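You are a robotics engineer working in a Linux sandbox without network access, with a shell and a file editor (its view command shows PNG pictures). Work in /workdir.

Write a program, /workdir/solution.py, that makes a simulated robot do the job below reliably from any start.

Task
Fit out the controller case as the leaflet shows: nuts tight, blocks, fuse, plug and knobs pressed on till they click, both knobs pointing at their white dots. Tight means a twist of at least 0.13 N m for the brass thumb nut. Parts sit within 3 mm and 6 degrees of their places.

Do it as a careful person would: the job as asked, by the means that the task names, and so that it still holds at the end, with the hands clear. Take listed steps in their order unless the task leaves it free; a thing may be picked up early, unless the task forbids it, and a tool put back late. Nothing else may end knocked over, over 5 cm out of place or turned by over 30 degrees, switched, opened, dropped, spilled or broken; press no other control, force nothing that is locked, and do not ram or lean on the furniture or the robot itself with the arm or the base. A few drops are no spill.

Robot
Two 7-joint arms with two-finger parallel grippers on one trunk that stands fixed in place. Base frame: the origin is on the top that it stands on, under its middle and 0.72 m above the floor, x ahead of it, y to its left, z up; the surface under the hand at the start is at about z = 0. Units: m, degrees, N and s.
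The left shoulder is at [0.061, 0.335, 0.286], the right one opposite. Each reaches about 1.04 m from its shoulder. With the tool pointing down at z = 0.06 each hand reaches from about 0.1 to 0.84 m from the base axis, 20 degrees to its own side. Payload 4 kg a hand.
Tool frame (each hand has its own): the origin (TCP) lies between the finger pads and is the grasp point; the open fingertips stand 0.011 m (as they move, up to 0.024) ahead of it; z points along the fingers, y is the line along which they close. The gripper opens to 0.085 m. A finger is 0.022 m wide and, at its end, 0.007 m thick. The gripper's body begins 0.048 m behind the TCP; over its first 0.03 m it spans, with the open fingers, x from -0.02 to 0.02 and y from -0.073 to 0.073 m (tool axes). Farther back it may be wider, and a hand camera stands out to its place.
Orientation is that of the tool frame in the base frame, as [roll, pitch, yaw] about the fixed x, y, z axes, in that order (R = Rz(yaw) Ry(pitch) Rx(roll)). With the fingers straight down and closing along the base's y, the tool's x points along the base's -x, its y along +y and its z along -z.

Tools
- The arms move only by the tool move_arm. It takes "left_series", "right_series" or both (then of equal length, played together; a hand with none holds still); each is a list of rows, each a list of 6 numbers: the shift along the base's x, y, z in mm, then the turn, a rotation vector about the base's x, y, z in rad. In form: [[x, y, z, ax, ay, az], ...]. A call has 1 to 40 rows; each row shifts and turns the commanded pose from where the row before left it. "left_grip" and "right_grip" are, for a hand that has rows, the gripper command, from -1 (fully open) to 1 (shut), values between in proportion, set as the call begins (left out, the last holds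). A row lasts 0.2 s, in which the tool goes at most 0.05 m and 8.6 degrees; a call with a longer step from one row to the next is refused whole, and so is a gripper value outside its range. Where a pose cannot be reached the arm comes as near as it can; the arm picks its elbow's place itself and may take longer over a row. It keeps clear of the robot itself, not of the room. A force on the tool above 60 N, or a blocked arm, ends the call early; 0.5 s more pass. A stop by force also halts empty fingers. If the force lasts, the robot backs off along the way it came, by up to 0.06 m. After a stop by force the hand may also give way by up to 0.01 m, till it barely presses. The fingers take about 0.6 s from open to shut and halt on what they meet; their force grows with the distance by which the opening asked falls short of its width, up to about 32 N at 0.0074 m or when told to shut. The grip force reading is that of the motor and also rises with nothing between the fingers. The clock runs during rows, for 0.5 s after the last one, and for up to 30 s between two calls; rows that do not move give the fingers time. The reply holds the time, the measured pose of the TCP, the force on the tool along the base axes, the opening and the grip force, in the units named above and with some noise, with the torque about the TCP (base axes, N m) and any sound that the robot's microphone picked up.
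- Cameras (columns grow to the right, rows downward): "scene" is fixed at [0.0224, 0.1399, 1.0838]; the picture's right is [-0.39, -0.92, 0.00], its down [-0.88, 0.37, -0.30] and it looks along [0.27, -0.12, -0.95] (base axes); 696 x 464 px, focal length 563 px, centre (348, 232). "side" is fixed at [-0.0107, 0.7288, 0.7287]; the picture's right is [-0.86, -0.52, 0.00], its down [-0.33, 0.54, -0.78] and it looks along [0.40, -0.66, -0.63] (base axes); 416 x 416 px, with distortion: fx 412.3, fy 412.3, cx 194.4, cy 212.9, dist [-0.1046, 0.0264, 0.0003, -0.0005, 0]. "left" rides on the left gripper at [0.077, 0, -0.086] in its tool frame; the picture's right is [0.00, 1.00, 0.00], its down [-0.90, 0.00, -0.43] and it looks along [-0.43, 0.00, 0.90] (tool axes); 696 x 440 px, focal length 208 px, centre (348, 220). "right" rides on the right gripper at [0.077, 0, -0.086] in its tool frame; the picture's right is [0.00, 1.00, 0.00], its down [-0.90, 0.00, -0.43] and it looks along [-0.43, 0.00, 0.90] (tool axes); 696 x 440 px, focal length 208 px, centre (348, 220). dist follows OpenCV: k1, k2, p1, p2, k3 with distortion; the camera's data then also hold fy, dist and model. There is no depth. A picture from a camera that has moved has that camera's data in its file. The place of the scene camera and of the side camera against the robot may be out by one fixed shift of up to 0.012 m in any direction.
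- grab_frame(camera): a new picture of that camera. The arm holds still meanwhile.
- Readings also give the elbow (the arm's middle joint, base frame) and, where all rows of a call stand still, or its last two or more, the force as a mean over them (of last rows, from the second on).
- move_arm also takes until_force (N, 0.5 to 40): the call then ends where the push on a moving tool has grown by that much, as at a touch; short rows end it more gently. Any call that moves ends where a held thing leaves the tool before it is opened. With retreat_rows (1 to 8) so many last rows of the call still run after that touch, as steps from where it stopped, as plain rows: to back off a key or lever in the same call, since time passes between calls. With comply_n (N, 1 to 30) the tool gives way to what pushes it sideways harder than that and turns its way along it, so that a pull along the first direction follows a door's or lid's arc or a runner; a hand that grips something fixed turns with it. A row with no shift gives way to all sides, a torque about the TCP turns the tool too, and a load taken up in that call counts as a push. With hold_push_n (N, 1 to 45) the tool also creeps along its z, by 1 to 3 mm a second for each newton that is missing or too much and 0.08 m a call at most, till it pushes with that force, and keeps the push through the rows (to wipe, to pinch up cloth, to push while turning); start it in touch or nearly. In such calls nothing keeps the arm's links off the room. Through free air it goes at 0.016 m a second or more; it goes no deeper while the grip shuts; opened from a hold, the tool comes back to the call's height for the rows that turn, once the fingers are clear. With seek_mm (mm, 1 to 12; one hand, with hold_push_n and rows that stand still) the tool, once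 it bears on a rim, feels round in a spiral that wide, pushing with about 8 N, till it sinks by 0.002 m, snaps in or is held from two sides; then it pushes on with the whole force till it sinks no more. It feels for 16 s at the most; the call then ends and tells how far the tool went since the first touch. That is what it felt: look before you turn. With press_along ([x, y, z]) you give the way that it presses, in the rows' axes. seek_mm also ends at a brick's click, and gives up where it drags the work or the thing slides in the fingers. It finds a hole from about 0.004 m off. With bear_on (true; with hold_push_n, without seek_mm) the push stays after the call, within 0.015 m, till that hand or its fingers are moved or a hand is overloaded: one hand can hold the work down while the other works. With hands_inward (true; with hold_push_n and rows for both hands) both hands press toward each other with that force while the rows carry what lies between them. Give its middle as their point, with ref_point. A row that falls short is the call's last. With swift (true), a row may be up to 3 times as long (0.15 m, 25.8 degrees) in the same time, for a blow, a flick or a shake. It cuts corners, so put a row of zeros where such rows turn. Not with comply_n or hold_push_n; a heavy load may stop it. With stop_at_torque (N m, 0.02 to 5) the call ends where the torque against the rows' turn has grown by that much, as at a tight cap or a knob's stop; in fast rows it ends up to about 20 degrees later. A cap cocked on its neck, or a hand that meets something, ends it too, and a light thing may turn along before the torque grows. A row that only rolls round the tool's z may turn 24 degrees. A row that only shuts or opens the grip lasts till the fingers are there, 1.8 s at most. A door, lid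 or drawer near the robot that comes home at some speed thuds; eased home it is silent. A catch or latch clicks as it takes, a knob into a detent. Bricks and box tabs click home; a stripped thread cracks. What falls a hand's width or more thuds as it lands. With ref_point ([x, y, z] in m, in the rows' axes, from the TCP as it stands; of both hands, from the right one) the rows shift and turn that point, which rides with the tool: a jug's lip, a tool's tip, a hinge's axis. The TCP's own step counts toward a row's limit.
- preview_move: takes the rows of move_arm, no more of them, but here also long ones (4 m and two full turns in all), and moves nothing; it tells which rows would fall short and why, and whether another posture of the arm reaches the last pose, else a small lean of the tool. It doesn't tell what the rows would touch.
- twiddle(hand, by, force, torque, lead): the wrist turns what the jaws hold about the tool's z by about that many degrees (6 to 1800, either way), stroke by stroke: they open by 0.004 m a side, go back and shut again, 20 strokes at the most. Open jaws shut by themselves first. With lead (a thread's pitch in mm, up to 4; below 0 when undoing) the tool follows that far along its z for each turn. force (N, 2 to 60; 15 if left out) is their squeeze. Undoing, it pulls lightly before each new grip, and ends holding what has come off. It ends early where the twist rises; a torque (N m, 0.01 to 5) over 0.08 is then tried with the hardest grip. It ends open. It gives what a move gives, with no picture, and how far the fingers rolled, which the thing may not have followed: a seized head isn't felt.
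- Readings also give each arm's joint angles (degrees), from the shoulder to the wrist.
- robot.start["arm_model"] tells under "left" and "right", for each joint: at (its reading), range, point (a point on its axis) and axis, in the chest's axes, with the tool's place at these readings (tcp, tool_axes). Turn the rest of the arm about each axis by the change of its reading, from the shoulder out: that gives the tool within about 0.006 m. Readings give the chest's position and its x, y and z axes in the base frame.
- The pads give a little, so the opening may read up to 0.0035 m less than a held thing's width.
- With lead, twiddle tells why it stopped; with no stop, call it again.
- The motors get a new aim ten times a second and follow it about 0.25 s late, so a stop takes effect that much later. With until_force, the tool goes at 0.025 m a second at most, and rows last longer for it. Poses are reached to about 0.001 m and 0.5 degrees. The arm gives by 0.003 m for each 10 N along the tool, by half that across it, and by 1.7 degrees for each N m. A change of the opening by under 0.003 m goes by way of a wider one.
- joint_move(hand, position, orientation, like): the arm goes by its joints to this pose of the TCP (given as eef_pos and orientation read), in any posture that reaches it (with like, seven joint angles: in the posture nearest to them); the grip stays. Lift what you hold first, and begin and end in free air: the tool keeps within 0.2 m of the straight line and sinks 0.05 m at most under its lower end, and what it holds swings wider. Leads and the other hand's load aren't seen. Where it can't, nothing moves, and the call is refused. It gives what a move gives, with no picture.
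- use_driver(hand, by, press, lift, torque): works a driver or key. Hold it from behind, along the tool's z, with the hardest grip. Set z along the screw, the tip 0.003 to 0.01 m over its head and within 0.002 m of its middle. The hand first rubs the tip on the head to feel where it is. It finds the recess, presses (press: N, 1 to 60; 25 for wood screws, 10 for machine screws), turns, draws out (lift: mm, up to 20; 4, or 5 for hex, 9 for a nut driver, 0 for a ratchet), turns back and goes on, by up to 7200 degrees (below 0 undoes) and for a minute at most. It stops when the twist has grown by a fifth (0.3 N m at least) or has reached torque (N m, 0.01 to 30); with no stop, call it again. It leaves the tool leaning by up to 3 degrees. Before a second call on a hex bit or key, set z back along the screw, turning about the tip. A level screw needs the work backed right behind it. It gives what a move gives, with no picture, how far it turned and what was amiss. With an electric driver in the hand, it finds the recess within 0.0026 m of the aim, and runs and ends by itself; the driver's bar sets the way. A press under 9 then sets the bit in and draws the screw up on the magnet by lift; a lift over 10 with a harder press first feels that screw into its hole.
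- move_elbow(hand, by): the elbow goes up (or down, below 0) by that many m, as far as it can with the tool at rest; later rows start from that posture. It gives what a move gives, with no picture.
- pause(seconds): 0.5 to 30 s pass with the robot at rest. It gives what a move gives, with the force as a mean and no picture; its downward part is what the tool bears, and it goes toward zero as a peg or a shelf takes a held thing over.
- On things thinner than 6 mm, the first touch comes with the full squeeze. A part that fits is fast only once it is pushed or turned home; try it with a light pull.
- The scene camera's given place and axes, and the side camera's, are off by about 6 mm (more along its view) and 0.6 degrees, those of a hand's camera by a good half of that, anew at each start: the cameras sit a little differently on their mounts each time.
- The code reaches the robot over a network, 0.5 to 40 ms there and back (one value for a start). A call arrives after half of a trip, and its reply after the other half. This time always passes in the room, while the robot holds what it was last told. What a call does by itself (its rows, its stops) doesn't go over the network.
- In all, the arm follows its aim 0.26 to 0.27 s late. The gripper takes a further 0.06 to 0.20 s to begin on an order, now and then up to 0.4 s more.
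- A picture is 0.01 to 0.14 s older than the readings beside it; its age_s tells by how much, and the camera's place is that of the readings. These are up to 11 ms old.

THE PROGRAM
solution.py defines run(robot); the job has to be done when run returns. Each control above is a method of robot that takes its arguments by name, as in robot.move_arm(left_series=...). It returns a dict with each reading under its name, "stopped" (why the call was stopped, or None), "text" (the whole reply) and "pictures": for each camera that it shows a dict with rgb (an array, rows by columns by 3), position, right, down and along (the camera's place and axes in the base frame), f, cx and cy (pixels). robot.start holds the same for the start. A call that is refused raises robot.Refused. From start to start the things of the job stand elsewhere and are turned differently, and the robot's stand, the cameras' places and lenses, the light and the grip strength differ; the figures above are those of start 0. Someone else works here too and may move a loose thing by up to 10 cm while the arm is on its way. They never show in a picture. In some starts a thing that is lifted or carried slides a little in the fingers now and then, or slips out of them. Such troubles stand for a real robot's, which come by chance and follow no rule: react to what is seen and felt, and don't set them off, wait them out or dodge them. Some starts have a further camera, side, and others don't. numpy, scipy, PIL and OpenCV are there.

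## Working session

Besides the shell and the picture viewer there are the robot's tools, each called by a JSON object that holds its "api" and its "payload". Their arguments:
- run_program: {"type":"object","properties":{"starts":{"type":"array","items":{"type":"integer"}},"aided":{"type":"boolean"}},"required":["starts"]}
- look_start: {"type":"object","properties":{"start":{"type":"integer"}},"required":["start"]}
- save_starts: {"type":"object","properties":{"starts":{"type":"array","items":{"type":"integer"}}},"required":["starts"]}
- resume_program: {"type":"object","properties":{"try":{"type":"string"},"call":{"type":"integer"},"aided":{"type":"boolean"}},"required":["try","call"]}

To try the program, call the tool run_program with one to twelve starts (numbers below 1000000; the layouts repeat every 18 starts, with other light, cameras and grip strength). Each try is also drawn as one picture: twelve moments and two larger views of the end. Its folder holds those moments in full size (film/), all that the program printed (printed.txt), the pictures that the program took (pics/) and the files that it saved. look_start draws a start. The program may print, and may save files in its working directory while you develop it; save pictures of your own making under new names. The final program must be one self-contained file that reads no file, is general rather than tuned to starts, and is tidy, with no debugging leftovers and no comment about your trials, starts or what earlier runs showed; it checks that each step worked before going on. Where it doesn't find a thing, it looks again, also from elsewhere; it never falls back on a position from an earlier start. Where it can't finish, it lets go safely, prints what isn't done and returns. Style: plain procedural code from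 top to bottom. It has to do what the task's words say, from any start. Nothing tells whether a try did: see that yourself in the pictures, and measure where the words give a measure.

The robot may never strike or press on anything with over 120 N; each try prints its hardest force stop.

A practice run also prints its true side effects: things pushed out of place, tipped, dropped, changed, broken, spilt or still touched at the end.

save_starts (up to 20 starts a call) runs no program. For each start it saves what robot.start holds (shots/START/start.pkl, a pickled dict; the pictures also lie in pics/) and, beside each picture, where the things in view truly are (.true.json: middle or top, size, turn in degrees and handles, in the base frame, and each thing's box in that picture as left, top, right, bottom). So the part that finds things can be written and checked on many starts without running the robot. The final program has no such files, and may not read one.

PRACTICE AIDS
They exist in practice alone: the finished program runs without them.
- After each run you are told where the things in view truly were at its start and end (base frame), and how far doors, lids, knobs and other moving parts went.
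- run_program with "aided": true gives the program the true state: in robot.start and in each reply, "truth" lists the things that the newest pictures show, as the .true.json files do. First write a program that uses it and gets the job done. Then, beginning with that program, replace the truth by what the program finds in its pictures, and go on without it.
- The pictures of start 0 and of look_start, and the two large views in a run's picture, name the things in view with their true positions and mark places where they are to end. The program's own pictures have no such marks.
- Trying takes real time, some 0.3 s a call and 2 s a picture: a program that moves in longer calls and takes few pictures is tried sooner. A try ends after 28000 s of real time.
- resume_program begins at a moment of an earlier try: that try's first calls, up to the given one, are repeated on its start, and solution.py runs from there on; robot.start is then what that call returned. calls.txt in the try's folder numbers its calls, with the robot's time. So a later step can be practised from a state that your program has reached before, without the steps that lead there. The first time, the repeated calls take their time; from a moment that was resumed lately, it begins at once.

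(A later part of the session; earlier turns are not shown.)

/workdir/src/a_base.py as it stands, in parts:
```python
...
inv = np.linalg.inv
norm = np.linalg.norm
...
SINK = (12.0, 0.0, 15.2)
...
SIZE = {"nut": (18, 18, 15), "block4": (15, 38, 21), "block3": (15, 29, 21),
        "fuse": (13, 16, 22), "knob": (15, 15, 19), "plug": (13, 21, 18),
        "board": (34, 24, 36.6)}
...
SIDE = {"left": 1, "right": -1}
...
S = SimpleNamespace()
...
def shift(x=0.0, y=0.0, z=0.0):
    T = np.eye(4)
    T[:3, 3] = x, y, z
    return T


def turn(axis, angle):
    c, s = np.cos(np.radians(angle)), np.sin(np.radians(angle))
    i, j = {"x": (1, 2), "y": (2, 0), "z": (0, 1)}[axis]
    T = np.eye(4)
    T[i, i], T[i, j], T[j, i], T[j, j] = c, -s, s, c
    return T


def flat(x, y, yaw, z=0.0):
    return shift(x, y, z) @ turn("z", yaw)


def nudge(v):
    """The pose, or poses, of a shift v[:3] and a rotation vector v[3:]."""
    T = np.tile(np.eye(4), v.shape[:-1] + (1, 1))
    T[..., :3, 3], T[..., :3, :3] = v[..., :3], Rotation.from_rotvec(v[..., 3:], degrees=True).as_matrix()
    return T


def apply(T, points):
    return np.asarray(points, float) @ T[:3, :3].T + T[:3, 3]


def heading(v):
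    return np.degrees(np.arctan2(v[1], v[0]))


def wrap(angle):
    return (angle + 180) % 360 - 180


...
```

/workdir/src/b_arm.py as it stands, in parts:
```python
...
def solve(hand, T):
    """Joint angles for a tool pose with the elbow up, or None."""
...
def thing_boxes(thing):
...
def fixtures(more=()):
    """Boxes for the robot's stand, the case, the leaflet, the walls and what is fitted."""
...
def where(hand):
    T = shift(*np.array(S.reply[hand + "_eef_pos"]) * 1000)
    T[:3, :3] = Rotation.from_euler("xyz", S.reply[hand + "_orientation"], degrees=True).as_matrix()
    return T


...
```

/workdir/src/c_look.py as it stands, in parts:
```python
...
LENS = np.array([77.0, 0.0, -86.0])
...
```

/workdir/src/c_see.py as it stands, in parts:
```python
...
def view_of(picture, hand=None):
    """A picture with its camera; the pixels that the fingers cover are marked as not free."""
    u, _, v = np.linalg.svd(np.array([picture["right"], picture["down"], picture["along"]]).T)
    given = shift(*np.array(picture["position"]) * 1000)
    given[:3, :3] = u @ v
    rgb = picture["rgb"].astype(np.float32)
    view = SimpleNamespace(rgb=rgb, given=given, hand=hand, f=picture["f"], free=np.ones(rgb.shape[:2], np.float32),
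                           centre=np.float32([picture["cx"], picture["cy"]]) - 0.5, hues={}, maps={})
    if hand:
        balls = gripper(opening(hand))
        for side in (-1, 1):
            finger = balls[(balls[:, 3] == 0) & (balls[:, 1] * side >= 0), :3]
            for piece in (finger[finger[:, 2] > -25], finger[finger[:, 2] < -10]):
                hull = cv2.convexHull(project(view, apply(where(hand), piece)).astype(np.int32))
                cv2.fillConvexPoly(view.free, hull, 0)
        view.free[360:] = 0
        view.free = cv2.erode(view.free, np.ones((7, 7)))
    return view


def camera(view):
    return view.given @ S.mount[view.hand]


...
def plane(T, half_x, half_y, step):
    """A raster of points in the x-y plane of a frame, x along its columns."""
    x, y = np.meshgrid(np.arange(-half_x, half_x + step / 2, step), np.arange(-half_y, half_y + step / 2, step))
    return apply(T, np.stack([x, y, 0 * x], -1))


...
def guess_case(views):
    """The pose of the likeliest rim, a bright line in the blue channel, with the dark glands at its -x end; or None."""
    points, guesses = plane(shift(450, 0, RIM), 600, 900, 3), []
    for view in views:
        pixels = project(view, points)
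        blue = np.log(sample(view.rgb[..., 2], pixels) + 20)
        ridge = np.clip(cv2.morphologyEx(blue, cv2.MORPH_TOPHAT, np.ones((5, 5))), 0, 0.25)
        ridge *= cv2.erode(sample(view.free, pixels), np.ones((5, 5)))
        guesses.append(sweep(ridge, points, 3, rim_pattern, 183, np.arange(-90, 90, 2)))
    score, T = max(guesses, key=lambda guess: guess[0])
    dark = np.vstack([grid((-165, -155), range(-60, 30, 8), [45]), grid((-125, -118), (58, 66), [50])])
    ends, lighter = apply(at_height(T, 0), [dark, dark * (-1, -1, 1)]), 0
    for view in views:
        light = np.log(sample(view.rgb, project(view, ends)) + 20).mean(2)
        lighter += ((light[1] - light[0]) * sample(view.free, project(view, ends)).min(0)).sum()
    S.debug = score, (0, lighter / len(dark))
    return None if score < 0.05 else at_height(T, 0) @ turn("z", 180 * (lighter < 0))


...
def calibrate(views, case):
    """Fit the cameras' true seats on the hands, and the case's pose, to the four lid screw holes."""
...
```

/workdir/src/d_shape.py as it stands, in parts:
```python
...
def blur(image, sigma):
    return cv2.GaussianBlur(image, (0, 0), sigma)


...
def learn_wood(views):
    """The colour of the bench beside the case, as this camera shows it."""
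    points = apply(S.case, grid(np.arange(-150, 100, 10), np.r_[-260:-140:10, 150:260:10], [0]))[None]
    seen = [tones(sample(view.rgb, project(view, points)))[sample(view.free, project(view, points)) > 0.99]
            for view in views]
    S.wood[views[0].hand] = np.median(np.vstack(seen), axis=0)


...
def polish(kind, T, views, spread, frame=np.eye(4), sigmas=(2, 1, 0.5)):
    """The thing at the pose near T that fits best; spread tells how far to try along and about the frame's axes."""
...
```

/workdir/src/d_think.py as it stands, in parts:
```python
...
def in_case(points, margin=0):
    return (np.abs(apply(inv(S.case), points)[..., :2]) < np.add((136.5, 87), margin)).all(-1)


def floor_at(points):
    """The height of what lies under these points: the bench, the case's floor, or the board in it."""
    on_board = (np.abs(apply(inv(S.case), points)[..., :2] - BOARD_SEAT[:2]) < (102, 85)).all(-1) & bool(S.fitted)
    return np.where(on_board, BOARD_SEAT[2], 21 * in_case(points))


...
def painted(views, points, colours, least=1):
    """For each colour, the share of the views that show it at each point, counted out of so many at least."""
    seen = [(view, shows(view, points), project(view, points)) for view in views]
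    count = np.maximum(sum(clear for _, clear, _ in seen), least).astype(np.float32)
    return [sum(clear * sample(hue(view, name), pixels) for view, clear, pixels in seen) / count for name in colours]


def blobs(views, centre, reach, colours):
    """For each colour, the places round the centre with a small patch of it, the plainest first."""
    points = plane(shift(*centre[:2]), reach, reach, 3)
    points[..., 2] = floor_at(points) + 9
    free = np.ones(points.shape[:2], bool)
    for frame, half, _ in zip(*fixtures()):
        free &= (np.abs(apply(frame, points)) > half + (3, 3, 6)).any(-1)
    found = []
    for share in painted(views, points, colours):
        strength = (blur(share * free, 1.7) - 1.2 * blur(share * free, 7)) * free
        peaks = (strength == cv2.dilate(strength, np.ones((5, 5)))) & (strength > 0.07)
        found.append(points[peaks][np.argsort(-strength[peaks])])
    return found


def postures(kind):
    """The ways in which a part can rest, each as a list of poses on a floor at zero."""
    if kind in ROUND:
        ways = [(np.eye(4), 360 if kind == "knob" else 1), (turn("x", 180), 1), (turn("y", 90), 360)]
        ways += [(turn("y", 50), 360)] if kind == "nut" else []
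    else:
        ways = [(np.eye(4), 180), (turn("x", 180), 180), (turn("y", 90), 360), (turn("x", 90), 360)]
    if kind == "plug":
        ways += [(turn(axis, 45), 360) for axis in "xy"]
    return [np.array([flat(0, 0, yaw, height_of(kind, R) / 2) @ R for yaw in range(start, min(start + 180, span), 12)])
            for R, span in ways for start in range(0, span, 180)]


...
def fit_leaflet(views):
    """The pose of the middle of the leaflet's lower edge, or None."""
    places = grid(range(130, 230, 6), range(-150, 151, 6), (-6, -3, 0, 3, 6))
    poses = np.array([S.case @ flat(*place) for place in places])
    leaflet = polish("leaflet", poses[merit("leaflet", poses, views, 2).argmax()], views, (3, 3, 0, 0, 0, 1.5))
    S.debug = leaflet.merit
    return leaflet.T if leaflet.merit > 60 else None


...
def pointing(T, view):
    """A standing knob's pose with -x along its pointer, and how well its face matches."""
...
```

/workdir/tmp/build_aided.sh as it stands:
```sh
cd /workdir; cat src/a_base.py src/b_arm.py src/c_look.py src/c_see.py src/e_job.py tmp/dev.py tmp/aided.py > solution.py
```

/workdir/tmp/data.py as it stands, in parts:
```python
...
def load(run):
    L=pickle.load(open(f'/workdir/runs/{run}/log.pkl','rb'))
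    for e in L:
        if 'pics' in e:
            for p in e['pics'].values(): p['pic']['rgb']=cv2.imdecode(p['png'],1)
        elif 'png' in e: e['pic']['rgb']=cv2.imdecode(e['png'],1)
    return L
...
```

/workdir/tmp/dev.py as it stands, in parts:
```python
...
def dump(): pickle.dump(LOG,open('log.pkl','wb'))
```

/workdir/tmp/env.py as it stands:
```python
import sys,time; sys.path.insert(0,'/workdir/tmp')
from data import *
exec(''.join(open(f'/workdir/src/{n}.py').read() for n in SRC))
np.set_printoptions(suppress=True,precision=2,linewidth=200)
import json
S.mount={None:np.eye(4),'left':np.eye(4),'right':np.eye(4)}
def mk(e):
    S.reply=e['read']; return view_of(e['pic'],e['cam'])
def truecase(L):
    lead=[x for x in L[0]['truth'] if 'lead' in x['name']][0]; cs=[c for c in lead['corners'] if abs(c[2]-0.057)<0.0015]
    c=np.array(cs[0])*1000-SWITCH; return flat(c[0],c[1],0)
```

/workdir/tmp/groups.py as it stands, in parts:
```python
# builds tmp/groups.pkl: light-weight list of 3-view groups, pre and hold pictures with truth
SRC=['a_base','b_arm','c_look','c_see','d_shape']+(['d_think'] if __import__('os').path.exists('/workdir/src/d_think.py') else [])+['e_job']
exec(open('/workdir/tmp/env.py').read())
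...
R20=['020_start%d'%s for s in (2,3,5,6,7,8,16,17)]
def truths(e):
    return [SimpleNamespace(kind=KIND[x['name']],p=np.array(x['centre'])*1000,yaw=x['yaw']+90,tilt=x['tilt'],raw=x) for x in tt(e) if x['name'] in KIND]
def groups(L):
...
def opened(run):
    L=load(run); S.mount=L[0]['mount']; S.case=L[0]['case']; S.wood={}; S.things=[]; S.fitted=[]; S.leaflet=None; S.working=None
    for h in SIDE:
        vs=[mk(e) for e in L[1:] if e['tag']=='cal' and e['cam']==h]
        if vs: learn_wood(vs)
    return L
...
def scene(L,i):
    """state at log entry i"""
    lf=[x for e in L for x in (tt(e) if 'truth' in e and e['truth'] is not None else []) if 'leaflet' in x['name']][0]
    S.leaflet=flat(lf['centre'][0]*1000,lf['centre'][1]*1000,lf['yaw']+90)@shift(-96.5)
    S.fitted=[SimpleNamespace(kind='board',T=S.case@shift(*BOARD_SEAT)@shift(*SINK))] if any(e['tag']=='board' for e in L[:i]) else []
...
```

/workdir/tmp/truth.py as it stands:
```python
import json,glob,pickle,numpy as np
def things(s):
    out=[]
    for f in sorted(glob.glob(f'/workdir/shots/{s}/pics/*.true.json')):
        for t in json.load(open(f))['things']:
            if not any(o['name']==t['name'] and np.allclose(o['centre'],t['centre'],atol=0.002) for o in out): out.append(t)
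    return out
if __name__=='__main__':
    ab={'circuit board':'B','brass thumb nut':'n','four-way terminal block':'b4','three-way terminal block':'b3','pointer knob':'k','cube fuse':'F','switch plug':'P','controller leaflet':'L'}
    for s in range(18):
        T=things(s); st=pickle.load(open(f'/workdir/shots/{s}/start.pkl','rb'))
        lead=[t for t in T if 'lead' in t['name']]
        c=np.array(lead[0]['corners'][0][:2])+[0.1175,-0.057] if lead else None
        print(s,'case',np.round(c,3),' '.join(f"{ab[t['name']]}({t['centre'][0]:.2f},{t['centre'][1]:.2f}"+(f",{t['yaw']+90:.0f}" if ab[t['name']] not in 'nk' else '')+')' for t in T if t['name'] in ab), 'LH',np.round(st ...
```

View /workdir/tmp/a.png

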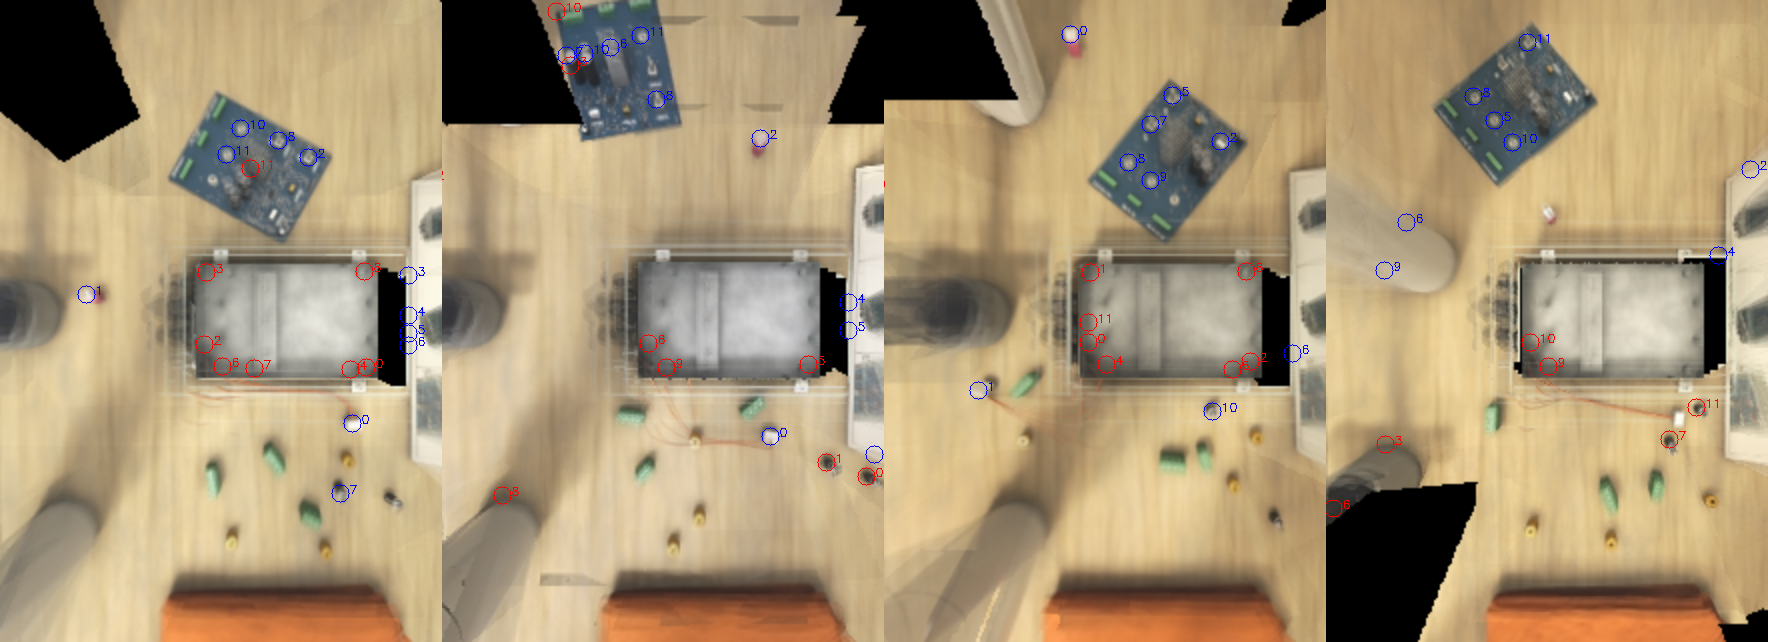

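```bash
cd /workdir; export OMP_NUM_THREADS=1 OPENBLAS_NUM_THREADS=1; python - <<'E'
import re
p='src/d_think.py'; s=open(p).read()
old=s[s.index('def blobs('):s.index('def postures(')]
new='''def blobs(views, centre, reach, colours):
    """For each colour, the places round the centre with a small patch of it; first the plain ones on bare wood."""
    points = plane(shift(*centre[:2]), reach, reach, 3)
    points[..., 2] = floor_at(points) + 9
    free = np.ones(points.shape[:2], bool)
    for frame, half, _ in zip(*fixtures([piece for thing in S.things if thing.kind == "board"
                                         for piece in thing_boxes(thing)])):
        free &= (np.abs(apply(frame, points)) > half + (3, 3, 6)).any(-1)
    found, (wood, *shares) = [], painted(views, points, ["wood", *colours])
    for share in shares:
        strength = (blur(share * free, 1.7) - 1.2 * blur(share * free, 7)) * free
        peaks = (strength == cv2.dilate(strength, np.ones((5, 5)))) & (strength > 0.07)
        found.append(points[peaks][np.argsort(-(strength * (0.1 + blur(wood, 7) ** 2))[peaks])])
    return found


'''
s=s.replace(old,new); open(p,'w').write(s)
E
cat > tmp/t7.py <<'E'
exec(open('/workdir/tmp/groups.py').read())
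cv2.setNumThreads(1)
for run in R20:
    L=opened(run); scene(L,0); S.hands=list(SIDE)
    cal=[mk(e) for e in L[1:] if e['tag']=='cal']; sv=[mk(e) for e in L[1:] if e['tag']=='survey']
    tb=[t for t in truths(L[0]) if t.kind=='board'][0]; Tb=flat(*tb.p[:2],tb.yaw,tb.p[2])@shift(SINK[0])
    S.things=[SimpleNamespace(kind='board',T=Tb)]
    tr=[t for t in truths(L[0]) if t.kind!='board']; cols=("green","pink","brass","black","white","grey"); t0=time.time()
    for vs in (cal+sv,cal[::3]+sv):
      print(run[9:],end='')
      for col,pl in zip(cols,blobs(vs,S.case[:3,3],540,cols)):
        def ch(p):
            t=min(tr,key=lambda t:norm((t.p-p)[:2]))
            return t.kind[0].upper() if norm((t.p-p)[:2])<18 else 'c' if in_case(p) else '.'
        print('  ',col,''.join(ch(p) for p in pl)[:16],end='')
      print(' t',round(time.time()-t0,1))
E
python tmp/t7.py
```

```text
2   green BBB   pink F.........   brass NNN....   black KK...........c..   white PFKK..B.........   grey KPKF........B... t 2.0
2   green BBB   pink F...........   brass NNN..   black KK............cc   white PFKK............   grey PKKF............ t 2.6
3   green BBBB...   pink F.........   brass NNN...   black KK..B........P..   white FPKKN...........   grey FKKPN........... t 1.7
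3   green BBBB..   pink F...........   brass NNN....   black KK....BP........   white FPKK.N..........   grey FKKP.N.......... t 2.2
5   green BBBB   pink F......   brass NNN.....   black KK..............   white FPKKN..BN.......   grey FKKP.N.......... t 1.7
5   green BBBB   pink F.....   brass NNN....   black KK..............   white FPKK.N.N.....B..   grey FKKP..N......... t 2.2
6   green BBB...   pink F....   brass NNN.......   black KK..............   white .KKPN...........   grey .KKPN........... t 1.8
6   green BBBB.....   pink F...   brass NNN.......   black KK.......P......   white .KPKN...........   grey KK.PN........... t 2.2
7   green BBB   pink F...........   brass NNN..   black KK...P....B.....   white PFKK............   grey PFKK............ t 1.7
7   green BBB   pink F..............   brass NNN....   black KK..P......B....   white FPKK............   grey FPKK............ t 2.2
8   green BBB   pink F............   brass NNN...   black K...K..B..c.....   white FPKKN...........   grey FKPKN........... t 1.7
8   green BBB   pink F.............   brass NNN...   black K...K.....c.B...   white FKPK....N.......   grey FKKP.....N...... t 2.1
16   green BBB   pink F..........   brass NNN..   black KK.BB...........   white PFKKNBB.........   grey PKKFNB.B.....B.. t 1.7
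16   green BBB   pink F.............   brass NNN......   black KK.B..B.........   white PKFKB..BN.......   grey KKPFB...NB...B.. t 2.2
17   green BBB...   pink F............   brass NNN...   black KK..............   white FKPPK...........   grey KFK...P......... t 1.8
17   green BBBB..   pink F..........   brass NNN......   black KK...........B..   white FKP.K...........   grey KFK..P.......... t 2.3
```

```bash
cd /workdir; export OMP_NUM_THREADS=1 OPENBLAS_NUM_THREADS=1; cat tmp/data.py | head -40; cat > tmp/t8.py <<'E'
exec(open('/workdir/tmp/groups.py').read())
cv2.setNumThreads(1)
import collections
R=collections.defaultdict(list); H=collections.defaultdict(list); PK=[]
for run in R20:
    L=opened(run)
    for i,e in enumerate(L):
        if not e['tag'].startswith(('pre','hold')): continue
        kind=e['tag'].split()[1]; v=mk(e); tool=where(e['cam']); c=[t for t in truths(e) if t.kind==kind]
        if not c: continue
        t=min(c,key=lambda t:norm(t.p-apply(tool,(0,0,60 if e['tag'][0]=='p' else 15))))
        if t.tilt>3: continue
        T=flat(*t.p[:2],t.yaw,t.p[2])@shift(SINK[0]*(kind=='board'))
        if e['tag'][0]=='p':
            T0=shift(*np.random.normal(size=2)*0.7)@T@turn('z',np.random.normal()*2)
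            f=polish(kind,T0,[v],(1.5,1.5,0,0,0,3))
            gh=[polish(kind,shift(*d)@T0,[v],(1.5,1.5,0,0,0,3)).quality for d in ((12,0),(0,12),(-25,20))]
            R[kind].append([*(f.T-T)[:2,3],wrap(heading(f.T[:2,0])-t.yaw),f.quality,max(gh)])
            if kind=='knob':
                P,c=pointing(f.T,v); PK.append([*(P-T)[:2,3],wrap(heading(P[:2,0])-t.yaw),c])
        else:
            G=e['held'][1]
            f=polish(kind,tool@G,[v],(1,0,1,0,2,0),tool)
            d=apply(inv(tool),f.T[:3,3])-apply(inv(tool),T[:3,3]); pitch=Rotation.from_matrix((inv(tool)@f.T@inv(G))[:3,:3]).as_rotvec(degrees=True)[1]
            H[kind].append([*d,pitch,f.quality,*(apply(inv(tool),T[:3,3])-G[:3,3])])
def show(n,a):
    a=np.array(a); print(n,len(a),'mean',a.mean(0),'sd',a.std(0),'\n      min',a.min(0),'max',a.max(0))
for k in R: show('pre '+k,R[k])
show('pointing',PK)
for k in H: show('hold '+k,H[k])
E
python tmp/t8.py
```

```text
import pickle,glob,cv2,numpy as np
def load(run):
    L=pickle.load(open(f'/workdir/runs/{run}/log.pkl','rb'))
    for e in L:
        if 'pics' in e:
            for p in e['pics'].values(): p['pic']['rgb']=cv2.imdecode(p['png'],1)
        elif 'png' in e: e['pic']['rgb']=cv2.imdecode(e['png'],1)
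    return L
def sheet(ims,n,fn='/workdir/tmp/a.png'):
    ims=list(ims)
    while len(ims)%n: ims.append(ims[0]*0)
    cv2.imwrite(fn,np.vstack([np.hstack(ims[i:i+n]) for i in range(0,len(ims),n)])[...,::-1])
RUNS=sorted([r.split('/')[-1] for r in glob.glob('/workdir/runs/01[23]_*')],key=lambda r:int(r.split('start')[1]))
def tt(e):
    t=e['truth']; return t['things'] if isinstance(t,dict) else t
pre board 8 mean [ 0.11 -0.08  0.06  1.93  0.87] sd [0.45 0.85 0.29 0.07 0.25] 
      min [-0.37 -1.08 -0.34  1.83  0.59] max [1.06 1.03 0.54 2.05 1.36]
pre nut 30 mean [-0.39 -0.47 -0.81  1.5   0.38] sd [0.61 0.59 3.43 0.17 0.24] 
      min [-1.68 -1.25 -6.72  1.02  0.11] max [1.15 0.97 6.28 1.71 1.35]
pre block4 19 mean [-0.1  -0.16  0.    1.5   0.74] sd [0.77 0.69 0.55 0.09 0.25] 
      min [-1.57 -1.32 -1.73  1.36  0.16] max [1.58 1.08 0.71 1.72 1.01]
pre block3 9 mean [-0.13 -0.1   0.33  1.52  0.82] sd [0.84 0.76 0.59 0.14 0.15] 
      min [-0.99 -1.29 -0.62  1.31  0.58] max [1.6  1.09 1.39 1.77 1.09]
pre knob 17 mean [-0.28 -0.27  0.2   1.49  0.29] sd [0.69 0.59 2.17 0.05 0.07] 
      min [-1.37 -1.34 -2.78  1.37  0.18] max [1.36 0.79 4.83 1.56 0.44]
pre plug 5 mean [-0.27  0.04  2.04  1.35  0.61] sd [0.27 0.39 0.9  0.17 0.17] 
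      min [-0.66 -0.37  0.46  1.14  0.4 ] max [0.08 0.78 2.95 1.57 0.77]
pre fuse 6 mean [-0.07  0.31  0.08  1.6   0.63] sd [0.68 0.44 2.02 0.08 0.21] 
      min [-1.17 -0.19 -3.66  1.47  0.16] max [0.96 0.96 1.94 1.7  0.77]
pointing 17 mean [-0.24 -0.28  0.58  0.95] sd [0.65 0.57 2.57 0.03] 
      min [-1.18 -1.22 -5.25  0.91] max [1.02 0.67 5.14 0.99]
hold board 16 mean [ 0.08  0.03 -0.03  0.28  1.54  0.08 -0.03 -0.19] sd [0.83 0.28 0.63 0.3  0.13 0.37 0.28 0.77] 
      min [-1.59 -0.4  -1.19 -0.12  1.39 -0.75 -0.47 -0.9 ] max [1.28 0.47 1.09 0.97 1.8  0.86 0.4  2.5 ]
hold nut 32 mean [-1.13  0.02  1.32 -0.01  1.17 -0.05 -0.02  0.46] sd [1.01 0.27 0.99 2.43 0.18 0.35 0.27 0.33] 
      min [ -2.46  -0.5   -0.4  -10.6    0.5   -0.6   -0.53  -0.2 ] max [1.48 0.53 2.87 3.7  1.54 0.85 0.5  1.1 ]
hold block4 26 mean [-2.21 -0.07  1.8  -1.19  1.35 -0.    0.07  0.42] sd [0.55 0.35 0.62 0.93 0.21 0.4  0.35 0.47] 
      min [-3.29 -0.7   0.47 -3.7   0.87 -0.68 -0.76 -0.4 ] max [-0.96  0.76  3.25  0.45  1.71  1.1   0.7   1.6 ]
hold block3 10 mean [-1.77 -0.15  1.68 -1.16  1.4  -0.05  0.15  0.38] sd [0.86 0.22 0.49 1.15 0.27 0.39 0.22 0.37] 
      min [-2.92 -0.5   0.89 -3.8   0.87 -1.   -0.33 -0.2 ] max [-0.55  0.33  2.52  0.67  1.71  0.6   0.5   1.1 ]
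hold knob 19 mean [-0.46 -0.1   0.74  0.77  1.25  0.14  0.1   0.44] sd [0.79 0.31 0.77 1.39 0.14 0.37 0.31 0.31] 
      min [-1.68 -0.45 -0.67 -2.2   1.03 -0.41 -0.46 -0.2 ] max [1.55 0.46 2.64 3.37 1.6  0.91 0.45 0.9 ]
hold plug 7 mean [-2.09  0.13  3.09 -1.21  1.18 -0.3  -0.13 -0.47] sd [0.64 0.27 0.63 0.97 0.2  0.47 0.27 0.36] 
      min [-3.08 -0.41  1.8  -2.98  0.88 -0.76 -0.51 -0.8 ] max [-0.8   0.51  3.75  0.15  1.49  0.42  0.41  0.3 ]
hold fuse 6 mean [-1.19 -0.01  1.7  -1.51  1.13 -0.23  0.01 -0.17] sd [0.78 0.39 0.86 0.63 0.11 0.28 0.39 0.14] 
      min [-2.41 -0.62  0.65 -2.31  0.93 -0.66 -0.44 -0.45] max [-0.03  0.44  3.18 -0.31  1.24  0.08  0.62  0.  ]
```

```bash
cd /workdir; export OMP_NUM_THREADS=1 OPENBLAS_NUM_THREADS=1; cat > tmp/t8.py <<'E'
exec(open('/workdir/tmp/groups.py').read())
cv2.setNumThreads(1)
import collections
for run in R20:
    L=opened(run); R=collections.defaultdict(list); H=collections.defaultdict(list); M=collections.defaultdict(list)
    for i,e in enumerate(L):
        if not e['tag'].startswith(('pre','hold')): continue
        kind=e['tag'].split()[1]; v=mk(e); tool=where(e['cam']); c=[t for t in truths(e) if t.kind==kind]
        if not c: continue
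        t=min(c,key=lambda t:norm(t.p-apply(tool,(0,0,60 if e['tag'][0]=='p' else 15))))
        if t.tilt>3 or kind=='board': continue
        T=flat(*t.p[:2],t.yaw,t.p[2])
        if e['tag'][0]=='p':
            if t.p[2]>15: continue
            T[2,3]=SIZE[kind][2]/2
            f=polish(kind,T,[v],(1.5,1.5,0,0,0,3))
            R[e['cam']].append((tool[:3,:3].T@(f.T-T)[:3,3])[:2]); 
            vs=[mk(x) for x in L[i-3:i] if x['tag'].startswith('side')]
            if len(vs)==3:
                g=polish(kind,T,vs,(1.5,1.5,0,0,0,3)); g4=polish(kind,T,vs+[v],(1.5,1.5,0,0,0,3)); M[e['cam']].append([*(g.T-T)[:2,3],*(g4.T-T)[:2,3]])
        else:
            G=e['held'][1]
            f=polish(kind,tool@G,[v],(1,0,0,0,0,0),tool)
            d=apply(inv(tool),f.T[:3,3])-apply(inv(tool),T[:3,3])
            H[e['cam']].append(d[0]+0.77*d[2])
    for h in R: print(run[9:],h,len(R[h]),'pre tool',np.mean(R[h],0),np.std(R[h],0),'hold',np.mean(H[h]).round(2),np.std(H[h]).round(2),'multi',np.mean(M[h],0),np.std(M[h],0))
E
python tmp/t8.py
```

```text
2 right 2 pre tool [-0.71  0.56] [0.19 0.43] hold -0.73 0.12 multi [-0.26 -0.65 -0.22 -0.71] [0.61 0.45 0.53 0.39]
2 left 7 pre tool [0.07 0.3 ] [0.58 0.28] hold 0.12 0.62 multi [-0.02 -0.36 -0.15 -0.29] [0.55 0.26 0.51 0.24]
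3 right 8 pre tool [ 0.03 -0.6 ] [0.56 0.48] hold 0.07 0.76 multi [-0.14  0.67 -0.2   0.61] [0.56 0.48 0.5  0.5 ]
3 left 4 pre tool [ 0.41 -0.36] [0.41 0.23] hold -0.08 0.67 multi [0.79 0.11 0.72 0.08] [0.17 0.38 0.21 0.36]
5 right 9 pre tool [-0.96  0.04] [0.25 0.94] hold -0.91 0.4 multi [-0.77  0.11 -0.85  0.08] [0.45 0.39 0.4  0.4 ]
5 left 2 pre tool [-0.38  0.43] [0.45 0.15] hold -0.42 0.38 multi [-0.4   0.26 -0.37  0.32] [0.66 0.44 0.59 0.4 ]
6 right 12 pre tool [-0.35  0.35] [0.68 0.37] hold -0.38 0.8 multi [-0.38 -0.49 -0.38 -0.53] [0.35 0.4  0.34 0.34]
6 left 1 pre tool [ 0.26 -0.51] [0. 0.] hold 0.2 0.0 multi [-0.74 -0.56 -0.63 -0.26] [0. 0. 0. 0.]
7 right 6 pre tool [-0.63  0.61] [0.76 0.72] hold -0.52 0.65 multi [ 0.57 -0.1   0.7  -0.06] [0.61 0.52 0.58 0.48]
7 left 7 pre tool [0.52 0.85] [0.35 0.39] hold 0.33 0.66 multi [-0.19 -0.9  -0.28 -0.87] [0.23 0.5  0.21 0.46]
8 right 10 pre tool [-0.39  0.19] [0.77 0.39] hold -0.52 0.78 multi [ 0.27 -0.37  0.31 -0.4 ] [0.75 0.47 0.7  0.43]
8 left 1 pre tool [-0.7  -0.52] [0. 0.] hold -1.45 0.0 multi [ 0.62 -0.9   0.33 -0.88] [0. 0. 0. 0.]
16 right 8 pre tool [-0.59  0.79] [0.65 0.58] hold -0.42 0.88 multi [-0.72 -0.99 -0.79 -0.94] [0.16 0.42 0.15 0.39]
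16 left 3 pre tool [ 0.1  -0.15] [0.83 0.51] hold 0.18 0.8 multi [-0.86 -0.23 -0.84 -0.16] [0.38 0.6  0.35 0.53]
17 right 4 pre tool [-1.   -0.25] [0.13 0.45] hold -0.97 0.37 multi [-0.25 -0.92 -0.24 -0.97] [0.33 0.41 0.27 0.32]
17 left 2 pre tool [-0.1  -0.02] [0.1  1.01] hold -0.82 0.68 multi [ 0.03  0.18 -0.01  0.28] [0.27 0.71 0.24 0.64]
```

```bash
cd /workdir; export OMP_NUM_THREADS=1 OPENBLAS_NUM_THREADS=1; cat > tmp/t8.py <<'E'
exec(open('/workdir/tmp/groups.py').read())
cv2.setNumThreads(1)
D=[]
for run in R20:
    L=opened(run)
    for i,e in enumerate(L):
        if not e['tag'].startswith(('pre','hold')): continue
        kind=e['tag'].split()[1]; v=mk(e); tool=where(e['cam']); c=[t for t in truths(e) if t.kind==kind]
        if not c: continue
        t=min(c,key=lambda t:norm(t.p-apply(tool,(0,0,60 if e['tag'][0]=='p' else 15))))
        if t.tilt>3 or kind=='board': continue
        T=flat(*t.p[:2],t.yaw,t.p[2])
        if e['tag'][0]=='p':
            if t.p[2]>15: continue
            T[2,3]=SIZE[kind][2]/2
            f=polish(kind,T,[v],(1.5,1.5,0,0,0,3)); d=(f.T-T)[:3,3]
        else:
            f=polish(kind,tool@e['held'][1],[v],(1,1,0,0,0,0),tool)
            d=(f.T-T)[:3,3]; r=T[:3,3]-camera(v)[:3,3]; d=d-r*d[2]/r[2]
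        D.append((run,e['cam'],kind,e['tag'][0],d,tool,T,np.array(e['read'][e['cam']+'_ft_force']),v.given))
pickle.dump(D,open('tmp/D.pkl','wb'))
E
python tmp/t8.py; cat > tmp/t9.py <<'E'
import pickle,numpy as np
np.set_printoptions(suppress=True,precision=2,linewidth=200)
D=pickle.load(open('/workdir/tmp/D.pkl','rb'))
def fit(terms,D,pr=False):
    keys={}; A=[]; b=[]
    for run,h,kind,tag,d,tool,T,F,g in D:
        row={}
        for t in terms:
            k,R={'cam':((run,h),tool[:2,:2]),'world':((run,),np.eye(2)),'worldh':((run,h,'w'),np.eye(2)),'part':((kind,),T[:2,:2]),'kindtool':((kind,tag),tool[:2,:2])}[t]
            row[keys.setdefault(k,len(keys))]=R
        A.append(row); b.append(d[:2])
    M=np.zeros((2*len(A),2*len(keys)))
    for i,row in enumerate(A):
        for j,R in row.items(): M[2*i:2*i+2,2*j:2*j+2]=R
    b=np.concatenate(b); x=np.linalg.solve(M.T@M+0.1*np.eye(M.shape[1]),M.T@b)
    print(terms,'rms',b.std().round(2),'->',np.sqrt(((M@x-b)**2).sum()/(len(b)-len(x))).round(2))
    if pr:
        for k,j in keys.items(): print(k,x[2*j:2*j+2],end='; ')
for tag in 'ph':
  for t in (['cam'],['world'],['worldh'],['part'],['kindtool'],['cam','world'],['cam','worldh'],['cam','world','kindtool']): fit(t,[d for d in D if d[3]==tag])
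fit(['cam','world','kindtool'],D,1)
print(); 
for run in ('020_start5',):
  for d in D:
    if d[0]==run and d[1]=='right': print((np.linalg.inv(d[5])@d[8])[:3,3],end=' ')
E
python tmp/t9.py
```

```text
['cam'] rms 0.7 -> 0.61
['world'] rms 0.7 -> 0.6
['worldh'] rms 0.7 -> 0.42
['part'] rms 0.7 -> 0.75
['kindtool'] rms 0.7 -> 0.69
['cam', 'world'] rms 0.7 -> 0.43
['cam', 'worldh'] rms 0.7 -> 0.35
['cam', 'world', 'kindtool'] rms 0.7 -> 0.42
['cam'] rms 0.77 -> 0.68
['world'] rms 0.77 -> 0.65
['worldh'] rms 0.77 -> 0.47
['part'] rms 0.77 -> 0.79
['kindtool'] rms 0.77 -> 0.72
['cam', 'world'] rms 0.77 -> 0.51
['cam', 'worldh'] rms 0.77 -> 0.44
['cam', 'world', 'kindtool'] rms 0.77 -> 0.51
['cam', 'world', 'kindtool'] rms 0.74 -> 0.45
('020_start2', 'right') [-0.16  1.09]; ('020_start2',) [-0.53 -0.01]; ('nut', 'p') [-0.13  0.1 ]; ('nut', 'h') [-0.11  0.06]; ('020_start2', 'left') [ 0.08 -0.04]; ('block4', 'p') [-0.25  0.03]; ('block4', 'h') [-0.43  0.01]; ('block3', 'p') [-0.3   0.26]; ('block3', 'h') [-0.2 -0.1]; ('knob', 'p') [ 0.2  -0.02]; ('knob', 'h') [ 0.04 -0.15]; ('plug', 'p') [-0.29  0.31]; ('plug', 'h') [-0.15  0.06]; ('020_start3', 'right') [-0.02 -0.57]; ('020_start3',) [-0.12  0.59]; ('020_start3', 'left') [ 0.47 -0.33]; ('fuse', 'p') [-0.57  0.07]; ('fuse', 'h') [-0.14 -0.15]; ('020_start5', 'right') [-0.17 -0.03]; ('020_start5',) [-0.94  0.01]; ('020_start5', 'left') [-1.13  0.03]; ('020_start6', 'right') [-0.19 -0.06]; ('020_start6',) [-0.23 -0.65]; ('020_start6', 'left') [ 1.   -0.27]; ('020_start7', 'right') [-0.22  0.24]; ('020_start7',) [ 0.79 -0.17]; ('020_start7', 'left') [0.06 1.49]; ('020_start8', 'right') [-0.33 -0.01]; ('020_start8',) [ 0.58 -0.44]; ('020_start8', 'left') [-0.38 -0.86]; ('020_start16', 'right') [-0.05 -0.  ]; ('020_start16',) [-0.75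 -0.45]; ('020_start16', 'left') [ 0.06 -0.05]; ('020_start17', 'right') [-1.28 -0.13]; ('020_start17',) [-0.24  0.41]; ('020_start17', 'left') [-0.08 -0.01]; 
[ 76.08   0.72 -86.54] [ 76.2    1.07 -86.36] [ 76.3  -0.5 -86.8] [ 76.3   -0.93 -86.3 ] [ 76.3   -0.93 -86.3 ] [ 76.6   -0.83 -86.9 ] [ 76.85  -0.73 -86.63] [ 76.5   -0.85 -86.8 ] [ 76.7  -1.  -86.8] [ 76.55   0.97 -86.83] [ 76.42   0.68 -86.53] [ 76.    -0.46 -86.6 ] [ 76.19  -0.42 -86.3 ] [ 76.31   0.15 -86.53] [ 75.9    0.3  -86.83] [ 76.03  -0.14 -86.63] [ 76.22   0.47 -86.9 ] [ 76.3    0.78 -86.7 ] [ 76.83   0.86 -86.64] 
```

```bash
cd /workdir; export OMP_NUM_THREADS=1 OPENBLAS_NUM_THREADS=1; cat > tmp/t10.py <<'E'
exec(open('/workdir/tmp/groups.py').read())
for run in R20[:5]:
    L=opened(run)
    for h in SIDE:
        P=[]
        for e in L[1:]:
            if e['cam']==h:
                S.reply=e['read']; pic=e['pic']; G=shift(*np.array(pic['position'])*1000); G[:3,:3]=np.array([pic['right'],pic['down'],pic['along']]).T; P.append((where(h),G))
        N=inv(P[0][0])@P[0][1]; u,_,v=np.linalg.svd(N[:3,:3]); N[:3,:3]=u@v
        def res(x):
            o=[]
            for T,G in P:
                E=T@N@nudge(x[:6]); E[:3,3]+=x[6:9]; E[:3,:3]=nudge(np.r_[0,0,0,x[9:]])[:3,:3]@E[:3,:3]; D=inv(E)@G
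                o+=[*D[:3,3],*np.degrees([D[2,1],D[0,2],D[1,0]])]
            return o
        r=least_squares(res,np.zeros(12)); M=N@nudge(r.x[:6])
        print(run[9:],h,len(P),'world',r.x[6:],'rms',r.fun.reshape(-1,6).std(0),M[:3,3],M[:3,2].round(3).tolist(),pic['f'],pic['cx'],pic['cy'])
E
python tmp/t10.py
```

```text
2 left 96 world [-0.75  0.04  0.01 -0.   -0.07 -0.03] rms [0.16 0.15 0.15 0.03 0.03 0.03] [ 76.83  -0.03 -86.4 ] [-0.43, 0.0, 0.903] 207.6 348.0 220.0
2 right 59 world [ 0.14 -0.83  0.8  -0.01 -0.06 -0.03] rms [0.14 0.2  0.16 0.03 0.03 0.03] [ 76.82  -0.04 -85.84] [-0.43, 0.0, 0.903] 207.6 348.0 220.0
3 left 63 world [ 0.64  0.27  0.22 -0.02 -0.05  0.05] rms [0.16 0.12 0.14 0.03 0.03 0.03] [ 76.81  -0.03 -86.17] [-0.43, 0.001, 0.903] 207.6 348.0 220.0
3 right 110 world [-0.44  0.71  0.44 -0.01 -0.04  0.11] rms [0.17 0.18 0.16 0.03 0.03 0.03] [ 76.8    0.   -86.21] [-0.43, -0.0, 0.903] 207.6 348.0 220.0
5 left 68 world [0.07 0.77 0.34 0.   0.05 0.01] rms [0.17 0.15 0.13 0.03 0.03 0.03] [ 76.83   0.01 -86.08] [-0.43, 0.0, 0.903] 207.6 348.0 220.0
5 right 125 world [-0.9  -0.08  0.76  0.    0.06  0.01] rms [0.16 0.17 0.15 0.03 0.03 0.03] [ 76.85  -0.03 -85.88] [-0.43, 0.0, 0.903] 207.6 348.0 220.0
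6 left 45 world [-0.5   0.3   0.55 -0.07  0.01 -0.05] rms [0.14 0.17 0.14 0.03 0.03 0.03] [ 76.8   -0.03 -85.82] [-0.43, -0.0, 0.903] 207.6 348.0 220.0
6 right 141 world [-0.27 -0.63  0.39 -0.06  0.02 -0.01] rms [0.17 0.16 0.15 0.03 0.03 0.03] [ 76.81   0.01 -86.15] [-0.43, -0.0, 0.903] 207.6 348.0 220.0
7 left 84 world [-0.13 -0.98  0.23  0.02  0.08 -0.09] rms [0.17 0.15 0.15 0.03 0.03 0.03] [ 76.78   0.01 -86.26] [-0.43, 0.0, 0.903] 207.6 348.0 220.0
7 right 127 world [ 1.05  0.02  0.77  0.02  0.08 -0.06] rms [0.18 0.15 0.15 0.03 0.03 0.03] [ 76.79   0.01 -86.02] [-0.43, -0.0, 0.903] 207.6 348.0 220.0
```

```bash
cd /workdir; export OMP_NUM_THREADS=1 OPENBLAS_NUM_THREADS=1; python - <<'E'
p='src/c_see.py'; s=open(p).read()
s=s.replace('''    """A picture with its camera; the pixels that the fingers cover are marked as not free."""
    u, _, v = np.linalg.svd(np.array([picture["right"], picture["down"], picture["along"]]).T)
    given = shift(*np.array(picture["position"]) * 1000)
    given[:3, :3] = u @ v
    rgb = picture["rgb"].astype(np.float32)
    view = SimpleNamespace(rgb=rgb, given=given, hand=hand, f=picture["f"], free=np.ones(rgb.shape[:2], np.float32),
                           centre=np.float32([picture["cx"], picture["cy"]]) - 0.5, hues={}, maps={})
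    if hand:
        balls''','''    """A picture with its camera. A hand's camera is placed by the tool's reading, and its fingers are masked."""
    given = shift(*np.array(picture["position"]) * 1000)
    given[:3, :3] = np.transpose([picture["right"], picture["down"], picture["along"]])
    rgb = picture["rgb"].astype(np.float32)
    view = SimpleNamespace(rgb=rgb, given=given, hand=hand, f=picture["f"], free=np.ones(rgb.shape[:2], np.float32),
                           centre=np.float32([picture["cx"], picture["cy"]]) - 0.5, hues={}, maps={})
    if hand:
        view.given = where(hand) @ shift(*LENS) @ turn("y", -25.5) @ turn("z", 90)
        balls''')
s=s.replace("    S.debug = score, (0, lighter / len(dark))\n","")
open(p,'w').write(s)
p='src/d_think.py'; s=open(p).read()
s=s.replace("    S.debug = leaflet.merit\n",""); open(p,'w').write(s)
E
cat >> tmp/groups.py <<'E'
_opened=opened
def opened(run):
    import os
    fn=f'/workdir/tmp/cal_{run}.pkl'; L=load(run)
    if not os.path.exists(fn):
        S.hands=list(SIDE); S.mount={None:np.eye(4),'left':np.eye(4),'right':np.eye(4)}
        c=calibrate([mk(e) for e in L[1:] if e['tag']=='cal'],L[0]['case']); print('cal',run,c[:2,3],heading(c[:2,0]).round(2)); pickle.dump((c,S.mount),open(fn,'wb'))
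    S.case,S.mount=pickle.load(open(fn,'rb')); S.wood={}; S.things=[]; S.fitted=[]; S.leaflet=None; S.working=None
    for h in SIDE:
        vs=[mk(e) for e in L[1:] if e['tag']=='cal' and e['cam']==h]
        if vs: learn_wood(vs)
    return L
E
python tmp/t8.py; sed -i '/^print(); /,$d' tmp/t9.py; python tmp/t9.py
```

```text
cal 020_start2 [394.93  10.15] -0.05
cal 020_start3 [394.89  10.03] -0.1
cal 020_start5 [395.01  10.11] -0.04
cal 020_start6 [394.92  10.03] -0.05
cal 020_start7 [394.95  10.04] 0.07
cal 020_start8 [295.01  10.04] 0.09
cal 020_start16 [394.95  10.23] 0.07
cal 020_start17 [ 345.05 -239.86] 0.05
['cam'] rms 0.43 -> 0.35
['world'] rms 0.43 -> 0.42
['worldh'] rms 0.43 -> 0.42
['part'] rms 0.43 -> 0.43
['kindtool'] rms 0.43 -> 0.36
['cam', 'world'] rms 0.43 -> 0.35
['cam', 'worldh'] rms 0.43 -> 0.36
['cam', 'world', 'kindtool'] rms 0.43 -> 0.34
['cam'] rms 0.52 -> 0.44
['world'] rms 0.52 -> 0.52
['worldh'] rms 0.52 -> 0.48
['part'] rms 0.52 -> 0.51
['kindtool'] rms 0.52 -> 0.45
['cam', 'world'] rms 0.52 -> 0.45
['cam', 'worldh'] rms 0.52 -> 0.45
['cam', 'world', 'kindtool'] rms 0.52 -> 0.45
['cam', 'world', 'kindtool'] rms 0.48 -> 0.4
('020_start2', 'right') [ 0.08 -0.16]; ('020_start2',) [ 0.07 -0.04]; ('nut', 'p') [-0.25 -0.06]; ('nut', 'h') [-0.19 -0.01]; ('020_start2', 'left') [-0.09 -0.14]; ('block4', 'p') [-0.27 -0.09]; ('block4', 'h') [-0.46 -0.14]; ('block3', 'p') [-0.31  0.15]; ('block3', 'h') [-0.35 -0.2 ]; ('knob', 'p') [0.17 0.08]; ('knob', 'h') [-0.01  0.02]; ('plug', 'p') [-0.23  0.05]; ('plug', 'h') [ 0.04 -0.23]; ('020_start3', 'right') [-0.28 -0.32]; ('020_start3',) [-0.05  0.03]; ('020_start3', 'left') [-0.22 -0.48]; ('fuse', 'p') [-0.43 -0.05]; ('fuse', 'h') [ 0.2  -0.16]; ('020_start5', 'right') [-0.   -0.14]; ('020_start5',) [0.05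 0.09]; ('020_start5', 'left') [-0.07  0.1 ]; ('020_start6', 'right') [-0.1  -0.01]; ('020_start6',) [0.11 0.22]; ('020_start6', 'left') [-0.01 -0.37]; ('020_start7', 'right') [-0.08  0.09]; ('020_start7',) [ 0.05 -0.08]; ('020_start7', 'left') [-0.04  0.14]; ('020_start8', 'right') [-0.2  0.2]; ('020_start8',) [-0.01  0.23]; ('020_start8', 'left') [-0.74  0.42]; ('020_start16', 'right') [-0.12 -0.1 ]; ('020_start16',) [-0.05 -0.09]; ('020_start16', 'left') [-0.07 -0.4 ]; ('020_start17', 'right') [-0.21  0.14]; ('020_start17',) [-0.03  0.04]; ('020_start17', 'left') [0.03 0.38]; 
```

```bash
cd /workdir; df -h . | tail -1; du -sh runs | tail -1; ls runs/020_start5 runs/020_start5/pics | head -20; ls runs/020_start5/pics | wc -l; cat tmp/fake.py; cat tmp/t_plan.py; cat tmp/build_aided.sh
```

```text
/dev/vda        252G  4.6G   77G   6% /
2.9G	runs
runs/020_start5:
calls.txt
ev.txt
film
film.png
log.pkl
pics
printed.txt
solution.py

runs/020_start5/pics:
000_left.json
000_left.png
000_right.json
000_right.png
000_scene.json
000_scene.png
000_side.json
000_side.png
006_left.json
394
import sys,pickle,numpy as np
sys.path.insert(0,'/workdir/tmp')
from truth import things
from scipy.spatial.transform import Rotation
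class Fake:
    class Refused(Exception): pass
    def __init__(s,n,g):
        s.g=g; s.start=pickle.load(open(f'/workdir/shots/{n}/start.pkl','rb')); s.start['truth']=things(n); s.r=dict(s.start); s.r['text']=''
    def put(s,h,T,q):
        s.r=dict(s.r); s.r[h+'_eef_pos']=list(T[:3,3]/1000); s.r[h+'_orientation']=list(Rotation.from_matrix(T[:3,:3]).as_euler('xyz',degrees=True)); s.r[h+'_joint angles']=list(q)
    def joint_move(s,hand,position,orientation,like):
        s.r['time_s']+=1+np.abs(np.array(like)-s.r[hand+'_joint angles']).max()/20
        s.put(hand,s.g['links'](hand,np.array(like))[2],like); return s.r
    def move_arm(s,**k):
        for h in ('left','right'):
            if h+'_series' in k:
                T=s.g['where'](h)
                for row in k[h+'_series']:
                    T[:3,3]+=row[:3]; T[:3,:3]=Rotation.from_rotvec(row[3:]).as_matrix()@T[:3,:3]
                q=s.g['solve'](h,T)
                if q is None: print('FAKE: unreachable row'); q=s.r[h+'_joint angles']
                s.put(h,T,q); s.r['time_s']+=0.5+0.2*len(k[h+'_series'])
                if h+'_grip' in k: s.r[h+'_finger_gap']=0.0425*(1-k[h+'_grip'])
        return s.r
    def grab_frame(s,camera): return dict(pictures=s.start['pictures'],truth=s.start['truth'])
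if __name__=='__main__':
    import os; os.chdir('/workdir/tmp')
    for n in map(int,sys.argv[1:]):
        g={}; exec(open('/workdir/solution.py').read(),g); print('=====',n); g['run'](Fake(n,g))
import sys,pickle,time; sys.path.insert(0,'/workdir/tmp')
exec(open('/workdir/solution.py').read())
from truth import things
from fake import Fake
DBG=1
for n in map(int,sys.argv[1:]):
    setup(Fake(n,globals()))
    for h in SIDE: park(h)
    S.board=S.case@shift(*BOARD_SEAT); out=[]; t0=time.time()
    for kind,place in [('board',SINK)]+STEPS:
        seat=S.board@shift(*place); seats=[seat@turn('z',y) for y in {"nut": range(0, 360, 15), "block4": (0, 180), "block3": (0, 180), "fuse": (0, 180)}.get(kind, (0,))]
        thing=min([t for t in S.things if t.kind==kind],key=lambda t:norm(t.T[:3,3]-S.case[:3,3]))
        def take_picture(h): return SimpleNamespace(hand=h,given=where(h)@shift(*LENS))
        nv=len(look_around(thing.T[:3,3],(215,280),3))
        p=fitting_plan(thing,seats)
        if p is None:
            st=staging_plan(thing,seats)
            if st: out.append(f"[{st[1].hand[0]}{lean_of(st[1].take):.0f} {st[2][0,3]:.0f},{st[2][1,3]:.0f},{st[2][2,2]:.1f}]"); thing.T=st[2]; p=fitting_plan(thing,seats)
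        out.append(f"{kind[:2]}{'' if nv==3 else '!%d'%nv}:"+('NONE' if p is None else f"{p[1].hand[0]}{lean_of(p[1].take):.0f}/{lean_of(p[2]@inv(p[1].grasp)):.0f}"+(f"g{p[1].gap-p[1].width}" if p[1].gap-p[1].width<20 else '')))
        S.things = [other for other in S.things if other is not thing]; thing.T=seat; S.fitted.append(thing)
    print(n,' '.join(out),round(time.time()-t0),flush=True)
cd /workdir; cat src/a_base.py src/b_arm.py src/c_look.py src/c_see.py src/e_job.py tmp/dev.py tmp/aided.py > solution.py
```

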